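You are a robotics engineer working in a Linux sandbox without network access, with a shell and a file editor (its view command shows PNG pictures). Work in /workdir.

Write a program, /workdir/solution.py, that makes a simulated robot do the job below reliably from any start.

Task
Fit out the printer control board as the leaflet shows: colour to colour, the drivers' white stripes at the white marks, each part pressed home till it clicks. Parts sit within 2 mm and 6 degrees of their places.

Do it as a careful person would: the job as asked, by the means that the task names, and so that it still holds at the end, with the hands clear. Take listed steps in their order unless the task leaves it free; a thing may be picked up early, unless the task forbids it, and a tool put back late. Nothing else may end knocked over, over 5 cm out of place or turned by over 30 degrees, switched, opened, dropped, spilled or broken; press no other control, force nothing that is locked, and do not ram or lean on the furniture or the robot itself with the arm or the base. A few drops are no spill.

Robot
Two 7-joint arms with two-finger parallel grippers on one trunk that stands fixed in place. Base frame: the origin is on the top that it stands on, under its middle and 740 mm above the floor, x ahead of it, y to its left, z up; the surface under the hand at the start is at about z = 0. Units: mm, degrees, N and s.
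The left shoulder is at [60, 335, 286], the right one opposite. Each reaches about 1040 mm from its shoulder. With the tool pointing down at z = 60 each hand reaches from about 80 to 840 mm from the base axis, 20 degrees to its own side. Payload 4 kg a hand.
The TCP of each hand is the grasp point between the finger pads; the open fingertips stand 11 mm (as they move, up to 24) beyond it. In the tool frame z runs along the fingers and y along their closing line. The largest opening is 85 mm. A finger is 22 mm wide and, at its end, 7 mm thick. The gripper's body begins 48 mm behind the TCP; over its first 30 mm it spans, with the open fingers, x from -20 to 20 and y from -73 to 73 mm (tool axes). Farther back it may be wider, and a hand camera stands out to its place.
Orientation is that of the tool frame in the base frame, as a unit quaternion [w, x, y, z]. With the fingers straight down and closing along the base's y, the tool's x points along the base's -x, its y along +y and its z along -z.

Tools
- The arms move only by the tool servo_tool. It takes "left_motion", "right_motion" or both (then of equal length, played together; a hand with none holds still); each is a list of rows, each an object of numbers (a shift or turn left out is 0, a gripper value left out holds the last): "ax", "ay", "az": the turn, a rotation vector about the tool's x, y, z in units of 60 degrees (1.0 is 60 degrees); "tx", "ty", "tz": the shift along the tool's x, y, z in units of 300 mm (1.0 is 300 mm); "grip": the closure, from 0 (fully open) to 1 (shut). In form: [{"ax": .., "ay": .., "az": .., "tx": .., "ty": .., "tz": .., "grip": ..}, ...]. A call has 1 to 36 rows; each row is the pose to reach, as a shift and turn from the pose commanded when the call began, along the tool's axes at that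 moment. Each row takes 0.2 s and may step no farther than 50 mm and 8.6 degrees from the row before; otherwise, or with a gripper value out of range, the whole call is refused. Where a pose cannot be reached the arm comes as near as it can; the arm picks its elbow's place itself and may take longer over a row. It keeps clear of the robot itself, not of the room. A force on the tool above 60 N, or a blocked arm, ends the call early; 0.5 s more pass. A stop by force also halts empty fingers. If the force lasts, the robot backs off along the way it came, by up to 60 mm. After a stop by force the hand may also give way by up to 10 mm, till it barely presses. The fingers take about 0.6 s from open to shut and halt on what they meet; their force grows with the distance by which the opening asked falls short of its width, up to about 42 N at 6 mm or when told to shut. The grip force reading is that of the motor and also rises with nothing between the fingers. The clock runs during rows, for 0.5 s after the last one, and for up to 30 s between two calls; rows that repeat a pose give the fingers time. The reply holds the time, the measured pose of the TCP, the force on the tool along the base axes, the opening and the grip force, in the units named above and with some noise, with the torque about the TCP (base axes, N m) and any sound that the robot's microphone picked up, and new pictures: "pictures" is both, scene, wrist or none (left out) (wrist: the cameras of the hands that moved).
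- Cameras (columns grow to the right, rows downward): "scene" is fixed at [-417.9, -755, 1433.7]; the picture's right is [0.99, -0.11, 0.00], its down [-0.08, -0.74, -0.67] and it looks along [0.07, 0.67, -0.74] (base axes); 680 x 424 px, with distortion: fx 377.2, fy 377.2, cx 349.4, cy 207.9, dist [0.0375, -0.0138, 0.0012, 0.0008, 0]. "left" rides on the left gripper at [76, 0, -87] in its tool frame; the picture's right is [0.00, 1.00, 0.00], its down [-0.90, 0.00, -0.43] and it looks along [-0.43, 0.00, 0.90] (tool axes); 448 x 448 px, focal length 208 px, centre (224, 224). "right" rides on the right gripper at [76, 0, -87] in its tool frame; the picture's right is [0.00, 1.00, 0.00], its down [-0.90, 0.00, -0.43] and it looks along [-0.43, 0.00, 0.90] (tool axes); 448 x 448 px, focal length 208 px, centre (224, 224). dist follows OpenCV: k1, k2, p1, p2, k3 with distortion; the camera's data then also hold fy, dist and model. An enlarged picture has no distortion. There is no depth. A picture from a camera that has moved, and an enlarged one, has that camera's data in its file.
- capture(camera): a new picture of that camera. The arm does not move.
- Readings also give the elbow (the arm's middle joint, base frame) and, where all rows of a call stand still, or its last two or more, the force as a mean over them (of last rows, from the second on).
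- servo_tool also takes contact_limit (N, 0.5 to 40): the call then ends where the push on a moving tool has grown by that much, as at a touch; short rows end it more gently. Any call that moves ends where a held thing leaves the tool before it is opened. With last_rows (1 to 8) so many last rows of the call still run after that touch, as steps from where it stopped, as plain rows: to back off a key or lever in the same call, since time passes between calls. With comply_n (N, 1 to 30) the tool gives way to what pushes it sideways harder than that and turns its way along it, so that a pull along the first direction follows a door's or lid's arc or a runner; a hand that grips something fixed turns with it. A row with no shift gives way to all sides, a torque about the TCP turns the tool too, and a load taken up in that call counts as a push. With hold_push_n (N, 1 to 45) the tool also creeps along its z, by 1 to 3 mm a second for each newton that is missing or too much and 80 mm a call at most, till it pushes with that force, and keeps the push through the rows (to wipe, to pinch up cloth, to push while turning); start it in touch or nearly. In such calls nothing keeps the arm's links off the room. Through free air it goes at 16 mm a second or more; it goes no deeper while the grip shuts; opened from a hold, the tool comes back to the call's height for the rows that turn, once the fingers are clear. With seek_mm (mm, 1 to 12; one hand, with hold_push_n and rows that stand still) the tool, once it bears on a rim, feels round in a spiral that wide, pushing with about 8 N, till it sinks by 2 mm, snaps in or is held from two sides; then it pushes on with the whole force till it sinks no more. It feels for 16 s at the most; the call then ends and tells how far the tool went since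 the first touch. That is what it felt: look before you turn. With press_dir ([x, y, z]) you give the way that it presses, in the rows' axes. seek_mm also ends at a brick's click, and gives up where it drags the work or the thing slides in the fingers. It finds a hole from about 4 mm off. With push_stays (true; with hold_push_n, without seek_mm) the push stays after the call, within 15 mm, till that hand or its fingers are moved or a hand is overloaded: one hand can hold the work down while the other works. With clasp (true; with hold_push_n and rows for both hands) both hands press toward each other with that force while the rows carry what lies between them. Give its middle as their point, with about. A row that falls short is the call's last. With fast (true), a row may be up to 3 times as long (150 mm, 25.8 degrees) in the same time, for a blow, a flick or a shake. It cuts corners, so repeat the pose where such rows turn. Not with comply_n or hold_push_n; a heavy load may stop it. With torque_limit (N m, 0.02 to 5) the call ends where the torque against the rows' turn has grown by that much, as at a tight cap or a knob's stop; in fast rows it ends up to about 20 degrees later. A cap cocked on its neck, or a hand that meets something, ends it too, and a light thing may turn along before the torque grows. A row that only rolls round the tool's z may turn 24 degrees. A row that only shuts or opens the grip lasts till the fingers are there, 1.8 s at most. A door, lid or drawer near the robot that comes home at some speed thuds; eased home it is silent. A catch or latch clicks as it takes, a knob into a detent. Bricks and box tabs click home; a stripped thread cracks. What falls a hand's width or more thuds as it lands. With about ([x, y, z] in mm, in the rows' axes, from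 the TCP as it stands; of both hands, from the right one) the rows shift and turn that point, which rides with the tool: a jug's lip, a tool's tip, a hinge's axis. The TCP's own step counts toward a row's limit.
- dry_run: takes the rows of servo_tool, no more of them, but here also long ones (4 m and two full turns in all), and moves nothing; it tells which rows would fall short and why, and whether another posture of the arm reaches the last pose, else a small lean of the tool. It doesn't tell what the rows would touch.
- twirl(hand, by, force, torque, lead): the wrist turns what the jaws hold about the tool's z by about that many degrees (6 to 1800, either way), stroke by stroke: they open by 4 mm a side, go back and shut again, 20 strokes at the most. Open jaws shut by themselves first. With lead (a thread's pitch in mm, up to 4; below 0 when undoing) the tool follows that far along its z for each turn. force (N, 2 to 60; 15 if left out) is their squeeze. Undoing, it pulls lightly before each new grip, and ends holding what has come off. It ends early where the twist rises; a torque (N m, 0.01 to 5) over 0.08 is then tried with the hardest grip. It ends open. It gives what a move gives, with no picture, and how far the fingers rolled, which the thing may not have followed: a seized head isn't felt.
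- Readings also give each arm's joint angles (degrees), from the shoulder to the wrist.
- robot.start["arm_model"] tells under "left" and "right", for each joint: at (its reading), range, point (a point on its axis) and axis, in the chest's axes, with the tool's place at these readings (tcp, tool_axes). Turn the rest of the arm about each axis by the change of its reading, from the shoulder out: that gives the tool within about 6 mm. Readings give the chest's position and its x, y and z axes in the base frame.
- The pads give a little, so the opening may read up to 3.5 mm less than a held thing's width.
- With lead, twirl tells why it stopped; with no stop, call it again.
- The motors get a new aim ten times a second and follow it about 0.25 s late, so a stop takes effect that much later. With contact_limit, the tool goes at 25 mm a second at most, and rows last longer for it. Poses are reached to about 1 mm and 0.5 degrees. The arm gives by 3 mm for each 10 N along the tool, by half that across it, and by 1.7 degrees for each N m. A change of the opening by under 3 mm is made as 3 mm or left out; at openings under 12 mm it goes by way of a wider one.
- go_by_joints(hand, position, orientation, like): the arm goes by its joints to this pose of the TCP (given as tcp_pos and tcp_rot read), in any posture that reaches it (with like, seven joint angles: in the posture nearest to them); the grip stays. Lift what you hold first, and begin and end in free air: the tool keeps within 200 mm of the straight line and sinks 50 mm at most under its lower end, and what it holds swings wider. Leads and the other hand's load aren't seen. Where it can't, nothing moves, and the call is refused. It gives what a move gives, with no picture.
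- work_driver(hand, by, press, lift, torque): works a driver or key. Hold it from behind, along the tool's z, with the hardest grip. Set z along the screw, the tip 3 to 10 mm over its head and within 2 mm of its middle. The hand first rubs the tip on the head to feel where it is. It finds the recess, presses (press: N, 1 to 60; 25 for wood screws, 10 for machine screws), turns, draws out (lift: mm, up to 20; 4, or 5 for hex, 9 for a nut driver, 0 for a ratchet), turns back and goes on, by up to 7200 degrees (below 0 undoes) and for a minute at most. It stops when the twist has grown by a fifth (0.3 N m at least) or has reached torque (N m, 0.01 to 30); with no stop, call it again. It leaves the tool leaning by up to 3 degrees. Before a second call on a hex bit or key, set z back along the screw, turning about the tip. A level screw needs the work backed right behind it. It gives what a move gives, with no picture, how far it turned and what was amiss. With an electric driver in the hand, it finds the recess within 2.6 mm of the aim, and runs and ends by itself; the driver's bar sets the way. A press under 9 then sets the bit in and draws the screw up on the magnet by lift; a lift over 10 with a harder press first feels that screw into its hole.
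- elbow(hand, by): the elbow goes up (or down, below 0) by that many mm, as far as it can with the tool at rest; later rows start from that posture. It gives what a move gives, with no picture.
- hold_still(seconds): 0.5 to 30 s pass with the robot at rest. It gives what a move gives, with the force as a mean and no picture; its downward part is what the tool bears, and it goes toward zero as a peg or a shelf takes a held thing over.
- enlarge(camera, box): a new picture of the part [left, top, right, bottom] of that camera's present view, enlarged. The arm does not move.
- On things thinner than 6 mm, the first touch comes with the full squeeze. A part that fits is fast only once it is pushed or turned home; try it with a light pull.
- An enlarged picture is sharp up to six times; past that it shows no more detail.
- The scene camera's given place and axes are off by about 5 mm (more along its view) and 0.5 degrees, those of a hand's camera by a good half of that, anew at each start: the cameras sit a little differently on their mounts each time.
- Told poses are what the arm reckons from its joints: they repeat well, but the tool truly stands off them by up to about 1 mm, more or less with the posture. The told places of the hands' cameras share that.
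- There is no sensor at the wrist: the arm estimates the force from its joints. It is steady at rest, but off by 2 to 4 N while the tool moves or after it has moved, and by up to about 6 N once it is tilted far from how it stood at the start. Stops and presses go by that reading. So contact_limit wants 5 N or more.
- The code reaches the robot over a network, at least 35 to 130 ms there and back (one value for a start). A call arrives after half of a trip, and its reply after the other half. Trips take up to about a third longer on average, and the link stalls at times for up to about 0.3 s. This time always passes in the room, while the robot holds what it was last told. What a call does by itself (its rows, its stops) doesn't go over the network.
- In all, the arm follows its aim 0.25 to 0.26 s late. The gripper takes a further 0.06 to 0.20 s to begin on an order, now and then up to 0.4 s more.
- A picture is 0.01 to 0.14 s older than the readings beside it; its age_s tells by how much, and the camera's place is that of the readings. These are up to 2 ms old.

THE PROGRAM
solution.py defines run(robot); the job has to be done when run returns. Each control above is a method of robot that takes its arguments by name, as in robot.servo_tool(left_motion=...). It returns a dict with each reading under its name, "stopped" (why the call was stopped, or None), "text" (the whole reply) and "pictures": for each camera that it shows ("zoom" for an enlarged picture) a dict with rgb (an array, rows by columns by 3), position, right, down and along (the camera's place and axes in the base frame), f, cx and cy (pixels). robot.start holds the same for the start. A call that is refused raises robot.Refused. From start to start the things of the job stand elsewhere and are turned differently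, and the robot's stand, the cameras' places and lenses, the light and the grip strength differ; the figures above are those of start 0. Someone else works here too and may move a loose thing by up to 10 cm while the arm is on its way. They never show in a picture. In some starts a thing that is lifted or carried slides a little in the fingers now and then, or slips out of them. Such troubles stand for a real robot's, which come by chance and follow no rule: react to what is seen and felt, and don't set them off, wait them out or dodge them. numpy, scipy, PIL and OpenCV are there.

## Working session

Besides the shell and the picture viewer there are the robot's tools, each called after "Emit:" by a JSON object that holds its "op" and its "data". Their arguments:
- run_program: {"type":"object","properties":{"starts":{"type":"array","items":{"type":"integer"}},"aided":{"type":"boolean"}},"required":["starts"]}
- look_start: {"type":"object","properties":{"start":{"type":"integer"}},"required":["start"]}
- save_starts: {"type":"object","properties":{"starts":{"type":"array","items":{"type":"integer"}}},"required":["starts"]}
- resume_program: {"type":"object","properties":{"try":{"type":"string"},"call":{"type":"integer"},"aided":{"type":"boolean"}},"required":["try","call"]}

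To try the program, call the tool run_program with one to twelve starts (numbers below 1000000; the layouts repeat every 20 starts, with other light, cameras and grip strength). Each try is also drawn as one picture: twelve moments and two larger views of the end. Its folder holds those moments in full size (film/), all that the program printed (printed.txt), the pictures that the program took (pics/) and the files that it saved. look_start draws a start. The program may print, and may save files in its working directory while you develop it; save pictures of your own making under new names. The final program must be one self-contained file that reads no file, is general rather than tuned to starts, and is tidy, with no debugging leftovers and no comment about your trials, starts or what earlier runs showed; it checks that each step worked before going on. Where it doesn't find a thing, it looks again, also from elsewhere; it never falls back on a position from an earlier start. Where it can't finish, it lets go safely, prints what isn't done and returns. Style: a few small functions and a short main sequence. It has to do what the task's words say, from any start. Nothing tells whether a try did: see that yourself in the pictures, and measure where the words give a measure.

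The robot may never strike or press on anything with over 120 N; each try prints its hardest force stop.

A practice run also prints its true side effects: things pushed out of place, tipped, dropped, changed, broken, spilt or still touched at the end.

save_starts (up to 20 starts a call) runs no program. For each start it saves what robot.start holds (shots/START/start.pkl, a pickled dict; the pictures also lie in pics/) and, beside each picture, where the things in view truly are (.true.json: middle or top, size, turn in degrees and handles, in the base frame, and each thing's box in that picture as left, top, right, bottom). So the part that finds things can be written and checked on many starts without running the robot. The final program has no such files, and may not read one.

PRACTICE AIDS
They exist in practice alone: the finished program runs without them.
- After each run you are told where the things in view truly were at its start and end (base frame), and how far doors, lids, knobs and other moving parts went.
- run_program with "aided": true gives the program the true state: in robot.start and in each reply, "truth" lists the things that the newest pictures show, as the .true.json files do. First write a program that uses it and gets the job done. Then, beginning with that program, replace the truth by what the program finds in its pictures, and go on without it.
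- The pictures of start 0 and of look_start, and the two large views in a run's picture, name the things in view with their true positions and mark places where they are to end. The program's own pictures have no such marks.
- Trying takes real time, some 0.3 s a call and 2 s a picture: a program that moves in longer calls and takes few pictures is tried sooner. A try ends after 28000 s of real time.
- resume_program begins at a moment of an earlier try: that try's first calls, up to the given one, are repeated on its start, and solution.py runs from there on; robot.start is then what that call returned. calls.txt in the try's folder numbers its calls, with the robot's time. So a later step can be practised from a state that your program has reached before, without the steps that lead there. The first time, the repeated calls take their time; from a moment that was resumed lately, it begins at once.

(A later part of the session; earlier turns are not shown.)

```bash
cd /workdir; ls; wc -l src/*; cat build.sh; cat src/a_geom.py src/b_shapes.py
```

```text
build.sh
dev
pics
runs
shots
solution.py
src
start0
   53 src/a_geom.py
  218 src/b_shapes.py
  213 src/c_vision.py
  170 src/d_find.py
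  281 src/e_arm.py
  178 src/f_grasp.py
  304 src/g_bench.py
  342 src/h_work.py
 1759 total
#!/bin/sh
cd /workdir && cat src/[a-z]_*.py "$@" > solution.py && python3 -m py_compile solution.py && rm -rf __pycache__
import contextlib
import functools
import itertools
import re

import cv2
import numpy as np
from scipy.optimize import least_squares
from scipy.spatial import KDTree
from scipy.spatial.transform import Rotation


# ---------------------------------------------------------------- poses (4 x 4 matrices, mm and degrees)

def pose(at=(0, 0, 0), turn=(0, 0, 0)):
    """A pose from a place and a rotation vector."""
    T = np.eye(4)
    T[:3, :3] = cv2.Rodrigues(np.radians(np.array(turn, float)))[0]
    T[:3, 3] = at
    return T


def turn_of(T):
    return Rotation.from_matrix(T[:3, :3]).as_rotvec(degrees=True)


def inv(T):
    out = np.eye(4)
    out[:3, :3] = T[:3, :3].T
    out[:3, 3] = -T[:3, :3].T @ T[:3, 3]
    return out


def apply(T, points):
    return np.asarray(points, float) @ T[:3, :3].T + T[:3, 3]


def shifted(T, by):
    return pose(by) @ T


def gap(A, B):
    """Distance and angle between two poses."""
    return np.linalg.norm(A[:3, 3] - B[:3, 3]), np.linalg.norm(turn_of(inv(A) @ B))


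def wrap(angle):
    return (angle + 180) % 360 - 180


def unit(v):
    return v / np.maximum(np.linalg.norm(v, axis=-1, keepdims=True), 1e-9)


# ---------------------------------------------------------------- shapes of the things

UP = np.array([0, 0, 1.0])


class Shape:
    """A body as boxes, with points along the edges that a camera can see of it."""

    def __init__(self, spacing=0.8):
        self.spacing = spacing
        self.boxes = np.zeros((0, 2, 3))
        self.edges = np.zeros((0, 13))  # point, tangent, the two faces' normals, rounding
        self.skins = []  # corners, normal (of a flat patch), whether it has the part's colour

    def line(self, a, b, n1, n2, radius=0.0):
        length = np.linalg.norm(b - a)
        count = int(np.clip(round(length / self.spacing) - 1, 1, 40))
        s = (np.arange(count)[:, None] + 1) / (count + 1)
        rest = np.r_[(b - a) / length, n1, n2, radius]
        self.edges = np.vstack([self.edges, np.c_[a + s * (b - a), np.tile(rest, (count, 1))]])

    def box(self, x, y, z, size, coloured=False, radius=0.0, edges="all"):
        """A box with its middle at x, y, from z upward; edges: 'all', 'upper', 'top' or None."""
        half = np.array(size, float) / 2
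        mid = np.array([x, y, z + half[2]])
        self.boxes = np.concatenate([self.boxes, [[mid - half, mid + half]]])
        if coloured is not None:
            self.skins.append((corners(self.boxes[-1:]), None, coloured))
        E = np.eye(3)
        for (i, j, k), sj, sk in itertools.product(((0, 1, 2), (1, 2, 0), (2, 0, 1)), (-1, 1), (-1, 1)):
            n1, n2 = sj * E[j], sk * E[k]
            if edges and (n1 + n2)[2] >= {"all": -1, "upper": 0, "top": 1}[edges]:
                at = mid + (n1 + n2) * (half - radius)
                self.line(at - E[i] * (half - radius), at + E[i] * (half - radius), n1, n2, radius)

    def patch(self, mid, size, normal=UP, coloured=False):
        """A rectangle of another colour on a face."""
        mid, normal = np.array(mid, float), np.array(normal, float)
        u, v = (np.eye(3)[i] * size[k] / 2 for k, i in enumerate(np.flatnonzero(normal == 0)))
        ring = [mid - u - v, mid + u - v, mid + u + v, mid - u + v]
        self.skins.append((np.array(ring), normal, coloured))
        for a, b in zip(ring, ring[1:] + ring[:1]):
            self.line(a, b, normal, normal)

    def circle(self, x, y, z, r):
        """A disc of another colour on a top face."""
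        a = np.linspace(0, 2 * np.pi, int(2 * np.pi * r / self.spacing), endpoint=False)
        out, up = np.c_[np.cos(a), np.sin(a), 0 * a], np.tile(UP, (len(a), 1))
        self.skins.append((out * r + [x, y, z], UP, False))
        self.edges = np.vstack([self.edges, np.c_[out * r + [x, y, z], np.cross(up, out), up, up, 0 * a]])


def corners(boxes):
    return boxes[:, list(itertools.product((0, 1), repeat=3)), np.arange(3)].reshape(-1, 3)


def driver_shape(colour):
    s = Shape()
    for x in (-6.35, 6.35):
        s.box(x, 0, 6, (2.54, 20.32, 2.5))
        for i in range(8):
            s.box(x, (i - 3.5) * 2.54, 0, (0.8, 0.8, 6), coloured=None)
    s.box(0, 0, 8.5, (15.24, 20.32, 1.6), True, 0.1)
    s.patch((0, 8.45, 10.12), (14.6, 3))
    s.patch((0, -2, 10.12), (8.1, 8.1), coloured=colour == "yellow")  # the gold pad
    return s


def heatsink_shape():
    s = Shape(1.0)
    s.box(0, 0, 0, (13, 13, 2), None)
    for x, y in itertools.product((-5.5, -1.83, 1.83, 5.5), repeat=2):
        s.box(x, y, 2, (2, 2, 10), None, edges="upper" if max(abs(x), abs(y)) > 5 else "top")
    s.skins.append((corners(np.array([[(-6.3, -6.3, 0), (6.3, 6.3, 11.5)]])), None, True))
    return s


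def fuse_shape():
    s = Shape(0.6)
    for y in (-4.65, 4.65):
        s.box(0, y, 0, (0.8, 5.2, 6.5))
    s.box(0, 0, 6.5, (5, 19, 12.5), True, 0.5)
    return s


def block_shape(poles):
    s = Shape()
    s.box(0, 0, 0, (5.08 * poles, 7, 8.5), True, 0.6)
    s.box(0, 0, 8, (5.08 * poles, 13, 12), True, 0.4)
    for x in (np.arange(poles) - (poles - 1) / 2) * 5.08:
        s.circle(x, 0, 20.2, 1.9)
        s.patch((x, -6.7, 14), (3.2, 4), (0, -1, 0))
    return s


def radio_shape():
    s = Shape()
    s.box(0, 0, 0, (10, 3, 6.5), edges=None)
    s.box(0, 0, 6.5, (12, 6, 2.5), edges=None)
    s.box(0, 0, 9, (18, 24, 1.6), True, 0.2)
    s.box(0, 0, 10.6, (15, 16, 3.2), False, 0.3, "upper")
    return s


def fan_shape():
    s = Shape(1.5)
    s.box(0, 0, 0, (88, 44, 12), True)
    for side in (-1, 1):
        s.patch((side * 22, 0, 12.02), (39, 39))
        s.patch((side * 22, 0, -0.02), (39, 39), -UP)
        s.box(side * 53, 0, 0, (18, 14, 5), True, edges="top")
        s.box(side * 70, 0, 0, (12.5, 12.5, 7.9), None, edges=None)
        s.circle(side * 70, 0, 8, 8.7)
        ring = s.skins.pop()[0]
        s.skins.append((np.vstack([ring, ring * [1, 1, 0]]), None, True))
        s.circle(side * 70, 0, 8.02, 3.9)
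    return s


PCB, RIM, HOLDER = 14.6, 23.05, 16.5
DRIVER_PLACES = {"red": -42, "green": -14, "blue": 14, "yellow": 42}
SOCKETS = [(colour, x + d, 28, (4.7, 22.9), (2.7, 20.9)) for colour, x in DRIVER_PLACES.items() for d in (-6.35, 6.35)] + [
    ("green", -64, -30, (25, 11.7), (22.5, 9.15)), ("orange", -28, -30, (19.9, 11.7), (17.4, 9.15)),
    ("red", 4, -30, (6.9, 20.7), (3.1, 16.9)), ("blue", 30, -30, (6.9, 20.7), (3.1, 16.9)),
    (None, 64, -30, (14.3, 7.3), (12.1, 5.1))]


def board_shape():
    s = Shape(2.0)
    s.box(0, 0, 0, (220, 150, 8), None, edges=None)
    s.box(0, 0, 8, (170, 110, PCB - 8), None, edges="top")
    for colour, x, y, outer, mouth in SOCKETS:
        s.box(x, y, PCB, (*outer, RIM - PCB), colour, edges="upper")
        s.patch((x, y, RIM), mouth, coloured=colour)
    for x in DRIVER_PLACES.values():
        s.patch((x, 43.5, PCB), (16.1, 3.1))
        s.box(x, 7, PCB, (5, 5, 6.3), None, edges=None)
        s.circle(x, 7, 21, 2.65)
    for side in (-1, 1):
        s.box(side * 70, 28, PCB, (13, 13, 25.8), None, edges=None)
        s.box(side * 70, 28, 40.6, (6.5, 6.5, 9.9), None, edges=None)
        s.circle(side * 70, 28, 40.55, 6.6)
        s.circle(side * 70, 28, 50.55, 2.5)
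        s.circle(side * 80, 50, 16.5, 2.5)
        s.circle(side * 80, -50, 16.5, 2.5)
    s.box(-72, -4, PCB, (12, 12, 6.9), None, edges="upper")
    s.box(79, -4, PCB, (12, 9, 3.25), None, edges="top")
    s.box(0, -7, PCB, (14, 14, 1.3), None, edges="top")
    return s


def tray_shape(holders):
    """A wooden parts board with its black holders."""
    s = Shape(3.0)
    s.box(0, 0, 0, (170, 220, 8), edges="top")
    for x, y, size in holders:
        s.box(x, y, 8, (*size, HOLDER - 8), edges="top")
    return s


BOARD = board_shape()
TRAYS = [tray_shape([(x, y, (8, 17)) for x in (-40, 40) for y in (-75, -25)]),
         tray_shape([(60, -70, (8.1, 22)), (20, -70, (8.1, 22)), (-45, -75, (27.5, 14.2)), (-45, -20, (22.4, 14.2)), (40, -18, (17.2, 10.2))])]
SIDES = [(0, 0, 0), (180, 0, 0), (90, 0, 0), (-90, 0, 0), (0, 90, 0), (0, -90, 0)]


class Part:
    """A part: its shape, its seat on the board, and where it is believed to be."""

    def __init__(self, colour, kind, shape, seat, travel, body, axes, turns, rests):
        self.name, self.colour, self.kind, self.shape = f"{colour} {kind}", colour, kind, shape
        self.seat = pose(seat)
        self.travel = travel  # from the mouth of its socket to home
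        self.body = np.array([(-body[0] / 2, -body[1] / 2, body[2]), (body[0] / 2, body[1] / 2, body[3])])  # where it is gripped
        self.axes = axes  # along which the fingers may close on it, the better first
        self.turns = [pose(turn=(0, 0, a)) for a in range(0, 360, 360 // turns)]  # turns that leave it the same
        self.rests = [pose(turn=turn) for turn in rests]  # the ways it can lie
        points = corners(shape.boxes)
        self.middle = (points.min(0) + points.max(0)) / 2
        self.radius = np.linalg.norm(points - self.middle, axis=1).max()
        self.top = points[:, 2].max()
        self.T, self.last_seen = None, None  # its pose while it lies loose; where to look for it first
        self.inserted = self.done = False
        self.proud = 0  # how high it stands over home
        self.presses = self.stuck = 0  # how often it has been pressed; how often there was no way to take it
        self.doubtful = False  # it may lie askew, so it is to be laid down and looked at afresh
        self.failures = []  # arms and tool poses with which it could not be handled

    def centre(self):
        return apply(self.T, self.middle)

    def lose(self, near):
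        self.T, self.last_seen, self.inserted, self.doubtful = None, np.r_[near[:2], 12], False, False

    def unseat(self, T):
        self.T, self.inserted, self.doubtful = T, False, True

    def failures_like(self, arm, T):
        """How often this arm has failed at the part with the tool turned about as in these poses."""
        return sum((other is arm) * ((P[:3, :3] * T[..., :3, :3]).sum((-1, -2)) > 2.8) for other, P in self.failures)


def leaflet_parts():
    """The parts in the order of the leaflet's steps."""
    drivers = [Part(c, "driver", driver_shape(c), (x, 28, RIM - 6), 6, (15.24, 20.32, 6, 10.1), (1, 0), 1, SIDES)
               for c, x in DRIVER_PLACES.items()]
    heatsinks = [Part(c, "heatsink", heatsink_shape(), (x, 27, RIM + 4.1), 0, (13, 13, 0, 12), (1, 0), 4, SIDES[:3])
                 for c, x in DRIVER_PLACES.items()]
    fuses = [Part(c, "fuse", fuse_shape(), (x, -30, RIM - 6.5), 6.5, (5, 19, 6.5, 19), (1, 0), 2, SIDES[:3] + SIDES[4:5])
             for c, x in (("red", 4), ("blue", 30))]
    blocks = [Part(c, "terminal block", block_shape(poles), (x, -30, RIM - 8), 8, (5.08 * poles, 13, 8, 20), (0, 1), 1, SIDES)
              for c, x, poles in (("green", -64, 4), ("orange", -28, 3))]
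    radio = Part("purple", "radio module", radio_shape(), (64, -30, RIM - 6.5), 6.5, (18, 24, 6.5, 10.6), (1, 0), 2,
                 SIDES[:2] + [(41, 0, 0), (0, 66, 0)])
    fan = Part("teal", "fan bridge", fan_shape(), (0, 28, 40.6), 10, (88, 44, 0, 12), (1,), 2, SIDES[:1])
    return drivers + heatsinks + fuses + blocks + [radio, fan]
```

```bash
cd /workdir; cat src/c_vision.py src/d_find.py
```

```text
# ---------------------------------------------------------------- pictures

# hue range and least saturation, once the table is made grey
COLOURS = {"red": (-18, 9, 0.25), "orange": (10, 27, 0.58), "wood": (22, 42, 0.25), "yellow": (41, 66, 0.35),
           "green": (78, 150, 0.2), "teal": (161, 195, 0.28), "blue": (200, 238, 0.25), "purple": (246, 300, 0.2)}


def table_white(rgb):
    """The colour of the grey table: the commonest pale colour in a wide picture."""
    pixels = cv2.blur(np.asarray(rgb, np.float32), (5, 5))[::3, ::3].reshape(-1, 3)
    pixels = pixels[(pixels.min(1) > 50) & (pixels.min(1) > 0.65 * pixels.max(1))]
    tint = pixels / pixels.mean(1, keepdims=True)
    white = np.median(tint, axis=0)
    for width in (0.08, 0.04, 0.03):
        white = np.average(tint, axis=0, weights=np.exp(-((tint - white) ** 2).sum(1) / width ** 2) + 1e-9)
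    return white


def hidden(points, eye, boxes, slack=0.1):
    """Which points do the boxes hide from the eye (all in the boxes' frame)?"""
    ray = eye - points
    ray = np.where(np.abs(ray) < 1e-6, 1e-6, ray)[:, None]
    a, b = (boxes[:, 0] + slack - points[:, None]) / ray, (boxes[:, 1] - slack - points[:, None]) / ray
    near, far = np.minimum(a, b).max(2), np.maximum(a, b).min(2)
    return ((near < far) & (far > 0) & (near < 1)).any(1)


class View:
    """A picture with its camera's pose T; the screens (hand, leaflet) and the blockers are bodies in the way."""

    def __init__(self, picture, T, white, screens):
        self.rgb, self.T, self.white = np.asarray(picture["rgb"]), T, white
        self.screens, self.blockers = screens, []
        self.f, self.c = picture["f"], np.array([picture["cx"], picture["cy"]]) - 0.5
        self.soft = cv2.GaussianBlur(self.rgb.astype(np.float32), (0, 0), 0.8)
        self.hsv = cv2.cvtColor(self.soft / white.astype(np.float32), cv2.COLOR_RGB2HSV)

    def project(self, points):
        p = (points - self.T[:3, 3]) @ self.T[:3, :3]
        return self.c + self.f * p[..., :2] / np.maximum(p[..., 2:], 1)

    def ray(self, uv):
        return unit(np.insert((np.asarray(uv) - self.c) / self.f, 2, 1, axis=-1) @ self.T[:3, :3].T)

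    def on_plane(self, uv, z):
        ray = self.ray(uv)
        return self.T[:3, 3] + ray * (z - self.T[2, 3]) / np.minimum(ray[..., 2:], -0.05)

    def pixel_size(self, point):
        return (point - self.T[:3, 3]) @ self.T[:3, 2] / self.f

    def inside(self, uv, margin=0):
        return ((uv >= margin) & (uv <= np.array(self.rgb.shape[1::-1]) - 1 - margin)).all(-1)

    def shows(self, points):
        return self.inside(self.project(points), 4) & self.unhidden(points, self.screens + self.blockers, 0.1)

    def unhidden(self, points, bodies, slack):
        return ~np.any([hidden(apply(inv(B), points), apply(inv(B), self.T[:3, 3]), boxes, slack) for boxes, B in bodies], axis=0)

    def mask(self, colour):
        """From 0 to 1, how surely each pixel has this colour."""
        low, high, saturation = COLOURS[colour]
        hue, sat, value = cv2.split(self.hsv)
        within = (high - low) / 2 - np.abs(wrap(hue - (low + high) / 2))
        strength = sat * value - (24 if colour == "wood" else 12)
        return np.clip(np.minimum.reduce([within / 4, (sat - saturation) / 0.12, strength / 6]) + 0.5, 0, 1)

    def clear(self):
        """1 where no screen is in the way."""
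        v, u = np.mgrid[4:self.rgb.shape[0]:8, 4:self.rgb.shape[1]:8]
        free = self.unhidden(self.on_plane(np.c_[u.ravel(), v.ravel()], 0), self.screens, -4)
        return cv2.resize(free.reshape(u.shape).astype(np.float32), self.rgb.shape[1::-1], interpolation=cv2.INTER_NEAREST)

    def ridges(self):
        """The pixels that lie on edges, and their weights."""
        gx, gy = (cv2.Sobel(self.soft, -1, *d) / 4 for d in ((1, 0), (0, 1)))
        v, u = np.nonzero(cv2.Canny((4 * gx).astype(np.int16), (4 * gy).astype(np.int16), 12, 24, L2gradient=True))
        return np.c_[u, v], np.clip((np.hypot(gx[v, u], gy[v, u]).max(1) - 3) / 8, 0, 1)

    def from_above(self, image, centre, half, step, z):
        """The image laid on the level z: rows run along the base's x, columns along its y."""
        x, y = np.mgrid[-half:half:step, -half:half:step]
        return sample(image, self.project(np.stack([x + centre[0], y + centre[1], 0 * x + z], -1)), cv2.BORDER_CONSTANT)

    def outline(self, shape, T):
        """The edge points of a shape that show in this view: body points, pixels, normals in the picture."""
        eye = apply(inv(T), self.T[:3, 3])
        core, tangent, n1, n2, radius = np.split(shape.edges, [3, 6, 9, 12], axis=1)
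        ray = unit(eye - core)
        f1, f2 = (ray * n1).sum(1), (ray * n2).sum(1)
        side = unit(np.cross(ray, tangent))
        side *= np.sign((side * (n1 + n2)).sum(1))[:, None]
        points = core + radius * np.where((np.minimum(f1, f2) > 0)[:, None], unit(n1 + n2), side)
        keep = np.flatnonzero((np.maximum(f1, f2) > 0.05) & self.shows(apply(T, points)))
        keep = keep[~hidden((core + radius * (n1 + n2))[keep], eye, shape.boxes)]
        uv = self.project(apply(T, points[keep]))
        along = self.project(apply(T, points[keep] + 0.1 * tangent[keep])) - uv
        return points[keep], uv, unit(along)[:, ::-1] * [1, -1]

    def find_edges(self, uv, normal, reach):
        """For each edge point, how far along its normal the picture has an edge, and a weight."""
        if not len(uv):
            return np.zeros(0), np.zeros(0)
        s = np.arange(-2 * reach - 3, 2 * reach + 4) / 2
        line = uv[:, None] + s[:, None] * normal[:, None]
        along = normal[:, None, ::-1] * [1.2, -1.2]
        colour = sum(sample(self.soft, line + k * along) for k in (-1, 0, 1)) / 3
        step, s = np.linalg.norm(colour[:, 2:] - colour[:, :-2], axis=2), s[2:-2]
        peak = (step[:, 1:-1] >= step[:, :-2]) & (step[:, 1:-1] >= step[:, 2:])
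        k = np.argmax(peak * np.sqrt(step[:, 1:-1]) * np.exp(-0.5 * (s / reach) ** 2), axis=1)
        a, b, c = (step[np.arange(len(k)), k + d] for d in range(3))
        offset = s[k] + np.clip(0.25 * (a - c) / np.minimum(a - 2 * b + c, -1e-3), -0.25, 0.25)
        return offset, peak.any(1) * np.clip((b - 2) / 6, 0, 1)

    def paint(self, shape, T, origin=0, scale=1, size=None, colour=True):
        """Where a shape would show this colour (True: a part's own; "any": any at all)."""
        canvas = np.zeros(size or self.rgb.shape[:2], np.uint8)
        eye = apply(inv(T), self.T[:3, 3])
        layers = [(np.abs(eye[2] - ring[:, 2].mean()) if normal is None else -1, i) for i, (ring, normal, _) in enumerate(shape.skins)
                  if normal is None or (eye - ring[0]) @ normal > 0]
        for _, i in sorted(layers, reverse=True):
            ring, _, paint = shape.skins[i]
            uv = np.round((self.project(apply(T, ring)) - origin) * scale * 16).astype(np.int32)
            cv2.fillConvexPoly(canvas, cv2.convexHull(uv), int(colour in ("any", paint)), cv2.LINE_8, 4)
        return canvas


def sample(image, uv, border=cv2.BORDER_REPLICATE):
    uv = uv.astype(np.float32)
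    return cv2.remap(image, uv[..., 0], uv[..., 1], cv2.INTER_LINEAR, borderMode=border)


def nudged(T, x, pivot, axes=np.eye(3)):
    """The pose T, shifted by x[:3] and turned by x[3:] about the pivot, along the given axes."""
    return pose(pivot + axes @ x[:3], axes @ x[3:]) @ pose(-pivot) @ T


def fit(shape, T, views, spread, prior=None, axes=np.eye(3), reaches=(5, 3, 2, 2)):
    """Refine a pose by the shape's edges; spread tells how far it may lie from the prior (3 shifts, 3 turns)."""
    prior = T if prior is None else prior
    middle = shape.edges[:, :3].mean(0)
    pivot = apply(prior, middle)
    x = np.r_[axes.T @ (apply(T, middle) - pivot), axes.T @ turn_of(T @ inv(prior))]
    for reach in reaches:
        found = []
        for view in views:
            points, uv, normal = view.outline(shape, nudged(prior, x, pivot, axes))
            offset, weight = view.find_edges(uv, normal, reach)
            found.append((view, points, uv + offset[:, None] * normal, normal, weight))

        def misses(x):
            T = nudged(prior, x, pivot, axes)
            return np.concatenate([((view.project(apply(T, p)) - uv) * n).sum(1) for view, p, uv, n, _ in found])

        slope = np.stack([misses(x + 0.01 * e) - misses(x) for e in np.eye(6)], 1) / 0.01
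        stiffness = np.diag(4 / np.square(spread, dtype=float))
        for _ in range(4):
            miss = misses(x)
            weight = np.concatenate([f[4] for f in found]) / (1 + (miss / (0.3 * reach)) ** 2) ** 2
            x = x - np.linalg.solve(slope.T * weight @ slope + stiffness, slope.T @ (weight * miss) + stiffness @ x)
    return nudged(prior, x, pivot, axes)


def edge_match(shape, T, views):
    """The share of the shape's visible edge points that lie on edges of the pictures."""
    hits = []
    for view in views:
        offset, weight = view.find_edges(*view.outline(shape, T)[1:], 3)
        hits.append(weight * np.exp(-0.5 * (offset / 0.8) ** 2))
    hits = np.concatenate(hits)
    return hits.sum() / (len(hits) + 5)


def edges_explained(shape, T, views):
    """The share of the pictures' edges within the shape's outline that the shape accounts for."""
    hits = total = 0
    for view in views:
        uv, weight = view.ridges
        within = cv2.dilate(view.paint(shape, T, colour="any"), np.ones((5, 5)))[uv[:, 1], uv[:, 0]] * view.clear[uv[:, 1], uv[:, 0]]
        _, at, normal = view.outline(shape, T)
        if len(at):
            distance, nearest = KDTree(at).query(uv[within > 0])
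            off = np.abs(((uv[within > 0] - at[nearest]) * normal[nearest]).sum(1))
            hits += weight[within > 0] @ ((off < 1.8) & (distance < 2 + shape.spacing / view.pixel_size(T[:3, 3])))
        total += weight @ within
    return hits / (total + 5)


def search(shape, T, view, span, turns=(0,), axis=UP, depths=(0,)):
    """The pose whose edges match best: within span mm across the view, among the turns about the axis and the depths."""
    pivot = apply(T, shape.edges[:, :3].mean(0))
    size = view.pixel_size(pivot)
    gx, gy = (cv2.Sobel(view.soft, -1, *d) / 4 for d in ((1, 0), (0, 1)))
    pad = int(span / size) + 2
    maps = [np.linalg.norm(gx * np.cos(a) + gy * np.sin(a), axis=2) for a in np.arange(12) * np.pi / 12]
    maps = np.array([cv2.GaussianBlur(np.pad(np.sqrt(np.minimum(m, 50)), pad + 1), (0, 0), 0.8) for m in maps])
    du, dv = np.mgrid[-pad:pad + 1:1 + pad // 25, -pad:pad + 1:1 + pad // 25].reshape(2, -1)
    best = (0, T)
    for turn, depth in itertools.product(turns, depths):
        tried = nudged(T, np.r_[depth * unit(pivot - view.T[:3, 3]), axis * turn], pivot)
        _, uv, normal = view.outline(shape, tried)
        every = slice(None, None, 1 + len(uv) // 500)
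        u, v = np.round(uv[every].T).astype(int) + pad + 1
        way = np.round(np.arctan2(normal[every, 1], normal[every, 0]) * 12 / np.pi).astype(int) % 12
        score = maps[way, v + dv[:, None], u + du[:, None]].sum(1) / (len(u) + 5)
        k = np.argmax(score)
        if score[k] > best[0]:
            best = (score[k], shifted(tried, view.T[:3, :2] @ [du[k], dv[k]] * size))
    return best[1]


# ---------------------------------------------------------------- finding things in pictures

def spot_board(view):
    """A rough pose of the control board from the pattern of its coloured sockets, and how well that matches."""
    centre, half, step = view.T[:2, 3], 500, 2.5
    maps = {colour: np.minimum(cv2.GaussianBlur(view.from_above(view.mask(colour), centre, half, step, RIM), (0, 0), 1.5), 0.4)
            for colour in ("red", "green", "blue", "yellow", "orange")}
    best = (0, None)
    for yaw in range(0, 360, 3):
        total = 0
        for colour, x, y, _, mouth in SOCKETS[:-1]:
            for at in {(x, y - mouth[1] / 2), (x, y + mouth[1] / 2)}:
                dx, dy, _ = np.round(apply(pose(turn=(0, 0, yaw)), (*at, 0)) / step).astype(int)
                total = total + maps[colour][40 + dx:dx - 40, 40 + dy:dy - 40] / (0.4 * 24)
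        i, j = np.unravel_index(np.argmax(total), total.shape)
        if total[i, j] > best[0]:
            best = (total[i, j], pose((*(centre - half + step * np.array([i + 40, j + 40])), 0), (0, 0, yaw)))
    return best


def mosaic(views, images, centre, half, step, z):
    """The mean of the images, laid on the level z."""
    clear = [view.from_above(view.clear, centre, half, step, z) for view in views]
    total = sum(c * view.from_above(image, centre, half, step, z) for c, view, image in zip(clear, views, images))
    return total / np.maximum(sum(clear), 1)


def spot_trays(views, centre):
    """The wooden rectangles that the views show, and a measure of how well a tray's holders suit one of them."""
    half, step = 560, 2.5
    wood = mosaic(views, [view.mask("wood") for view in views], centre, half, step, 8).astype(np.float32)
    grid = np.insert(np.mgrid[-64:65, -64:65].transpose(1, 2, 0) * step, 2, 0, axis=2)
    beyond = [(np.abs(grid @ pose(turn=(0, 0, yaw))[:3, :2]) - (85, 110)).max(2) for yaw in range(0, 180, 2)]
    scores = np.array([cv2.filter2D(wood, -1, (b < 0) / (b < 0).sum() - 0.3 * (np.abs(b - 6) < 6) / (np.abs(b - 6) < 6).sum(),
                                    borderType=cv2.BORDER_CONSTANT) for b in beyond])
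    found = []
    while len(found) < 2 and scores.max() > 0.45:
        k, i, j = np.unravel_index(np.argmax(scores), scores.shape)
        scores[:, max(i - 60, 0):i + 60, max(j - 60, 0):j + 60] = 0
        T = pose((*(centre[:2] - half + step * np.array([i, j])), 0), (0, 0, 2 * k))
        found.append(fit(tray_shape([]), T, views, (5, 5, 0.1, 0.05, 0.05, 3), reaches=(4, 3, 2)))

    def holders_seen(shape, T):
        steps = np.array([(0, 0, 0), (1, 0, 0), (-1, 0, 0), (0, 1, 0), (0, -1, 0)])
        points = apply(T, shape.boxes[1:].mean(1)[:, None] + steps * (np.ptp(shape.boxes[1:], axis=1)[:, None] / 2 + 12))
        seen = sample(wood, (points[..., 1::-1] - centre[1::-1] + half) / step)
        return np.maximum(np.sort(seen[:, 1:])[:, 1] - seen[:, 0], 0).mean()

    return found, holders_seen


def tell_trays(rectangles, holders_seen):
    """Which rectangle is which tray, and which way round."""
    choices = [[max(((shape, T @ pose(turn=(0, 0, a))) for a in (0, 180)), key=lambda c: holders_seen(*c))
                for shape, T in zip(shapes, rectangles)] for shapes in (TRAYS, TRAYS[::-1])]
    return max(choices, key=lambda trays: sum(holders_seen(*tray) for tray in trays))


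def meet(eyes, rays):
    """The point nearest to the rays from these eyes."""
    across = np.eye(3) - rays[..., None] * rays[..., None, :]
    return np.linalg.solve(across.sum(-3) + 1e-9 * np.eye(3), (across @ eyes[..., None]).sum(-3))[..., 0]


def spot_leaflet(views):
    """The slanted leaflet as a body, from the print that several views show of it; None if it is not seen."""
    sift, marks, points = cv2.SIFT_create(contrastThreshold=0.02), [], [np.zeros((0, 3))]
    for view in views:
        keys, looks = sift.detectAndCompute(cv2.cvtColor(view.rgb, cv2.COLOR_RGB2GRAY), view.clear.astype(np.uint8))
        if len(keys) > 1:
            marks.append((view.T[:3, 3], view.ray(cv2.KeyPoint_convert(keys)), looks))
    for (a, rays_a, looks_a), (b, rays_b, looks_b) in itertools.combinations(marks, 2):
        pairs = np.array([(rays_a[m.queryIdx], rays_b[m.trainIdx]) for m in cv2.BFMatcher(crossCheck=True).match(looks_a, looks_b)])
        normal, p = np.cross(pairs[:, 0], pairs[:, 1]), meet(np.array([a, b]), pairs)
        points.append(p[(np.abs(unit(normal) @ (b - a)) < 2) & (np.linalg.norm(normal, axis=1) > 0.15) & (np.abs(p[:, 2] - 150) < 120)])
    points, best = np.vstack(points), []
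    for yaw in range(360 if len(points) else 0):
        T = pose(turn=(0, 0, yaw)) @ pose(turn=(54, 0, 0))
        local = points @ T[:3, :3]
        near = np.abs(local[:, 2] - local[:, 2, None]) < 4
        if near.sum(1).max() > len(best):
            best, slant = local[near[np.argmax(near.sum(1))]], T
    if len(best) < 15:
        return None
    (low, _, _), (_, _, face), (high, _, _) = np.percentile(best, [5, 50, 95], axis=0)
    foot = -face / np.tan(np.radians(54))
    return np.array([[(min(low, high - 420), foot, face - 30), (max(high, low + 420), foot + 335, face + 14)]]), slant


class Glimpse:
    """The small piece of a view in which a part may lie; the mask holds its colour, and which pixels count."""

    def __init__(self, view, mask, point, radius):
        self.view, self.scale = view, 16 * view.pixel_size(point) / radius
        self.origin = view.project(point) - 32 / self.scale
        uv = np.mgrid[:64, :64][::-1].transpose(1, 2, 0) / self.scale + self.origin
        self.colour, self.counts = cv2.split(sample(cv2.GaussianBlur(mask, (0, 0), 0.35 / self.scale), uv, cv2.BORDER_CONSTANT))

    def overlap(self, shape, T):
        """How well the shape's colour covers that of the picture, for each shift (none at 10, 10)."""
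        body = self.view.paint(shape, T, self.origin + 9.67 / self.scale, 3 * self.scale, (132, 132))
        body = cv2.resize(body.astype(np.float32), (44, 44), interpolation=cv2.INTER_AREA)
        both, around, painted = (cv2.matchTemplate(image, pattern, cv2.TM_CCORR) for image, pattern in (
            (self.colour, body), (self.colour ** 2, cv2.dilate(np.ceil(body), np.ones((9, 9)))), (self.counts, body ** 2)))
        return both / (np.maximum(painted, 0.3 * (body ** 2).sum()) + around - both + 1)


def silhouettes(part, point, views, masks, turns):
    """(overlap, pose) for each turn of a part, shifted to where it covers its colour best; the best first."""
    glimpses = [Glimpse(view, mask, point, part.radius) for view, mask in zip(views, masks)]
    eyes, tried = np.array([view.T[:3, 3] for view in views]), []
    for R in turns:
        T = pose(point) @ R @ pose(-part.middle)
        peaks = [cv2.minMaxLoc(g.overlap(part.shape, T))[1::2] for g in glimpses]
        rays = np.array([g.view.ray(g.origin + (np.array(at) + 22) / g.scale) for g, (_, at) in zip(glimpses, peaks)])
        tried.append((np.mean([value for value, _ in peaks]), shifted(T, meet(eyes, rays) - point)))
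    return sorted(tried, key=lambda t: -t[0] - 0.03 * (t[1][2, 2] > 0.95))


def recognise(part, point, views, masks, turns, floors):
    """A score from 0 to 1 and the best pose of a part near this point among the given turns, not sunk into the floors."""
    tried = silhouettes(part, point, views, masks, turns)
    for _ in range(2):
        if np.linalg.norm(apply(tried[0][1], part.middle) - point) > 10:
            point = apply(tried[0][1], part.middle)
            tried = max(tried, silhouettes(part, point, views, masks, turns), key=lambda poses: poses[0][0])
    best, starts = (0, None), []
    for value, T in tried:
        if value < max(0.35, tried[0][0] - 0.12) or len(starts) == 8:
            break
        if all(gap(T @ turn, other)[1] > 25 for other in starts for turn in part.turns):
            starts.append(T)
            T = fit(part.shape, T, views, (3, 3, 3, 6, 6, 12), reaches=(7, 5, 3, 2, 2))
            sunk = max(0, -2 - clearance(part.shape.boxes, T, floors)[0])
            best = max(best, (likeness(part, T, views, masks) + 0.02 * (T[2, 2] > 0.95) - 0.03 * sunk, T), key=lambda b: b[0])
    return best


def likeness(part, T, views, masks):
    """From 0 to 1, how well colour and edges agree with the part at this pose."""
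    cover = [Glimpse(view, mask, apply(T, part.middle), part.radius).overlap(part.shape, T)[10, 10] for view, mask in zip(views, masks)]
    return (np.mean(cover) + edge_match(part.shape, T, views) + edges_explained(part.shape, T, views)) / 3


def resting_turns(part):
    return [pose(turn=(0, 0, yaw)) @ rest for rest in part.rests for yaw in np.arange(0, 360, min(12, 250 / part.radius))]


def any_turns(part):
    turns = [pose(turn=turn) for turn in Rotation.random(2000 // len(part.turns), random_state=0).as_rotvec(degrees=True)]
    return resting_turns(part) + [R for R in turns if len(part.rests) > 1 or R[2, 2] > 0.5]


def colour_spots(stations, centre, half, size):
    """Places where each station (a list of views with their masks) sees a blob, the strongest first."""
    step, levels = 2.0, (6, 14, 22, 30, 38)

    def seen(station, z):
        layer = np.max([view.from_above(mask, centre, half, step, z) for view, mask in station], axis=0)
        return cv2.GaussianBlur(layer, (0, 0), size / 3 / step)

    blobs = np.array([np.sqrt(np.prod([seen(station, z) for station in stations], axis=0)) for z in levels])
    spots, (x, y) = [], np.mgrid[-half:half:step, -half:half:step]
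    while len(spots) < 6 and blobs.max() > 0.12:
        k, i, j = np.unravel_index(np.argmax(blobs), blobs.shape)
        spots.append(np.array([centre[0] + x[i, j], centre[1] + y[i, j], levels[k]]))
        blobs[:, np.hypot(x - x[i, j], y - y[i, j]) < 1.4 * size] = 0
    return spots
```

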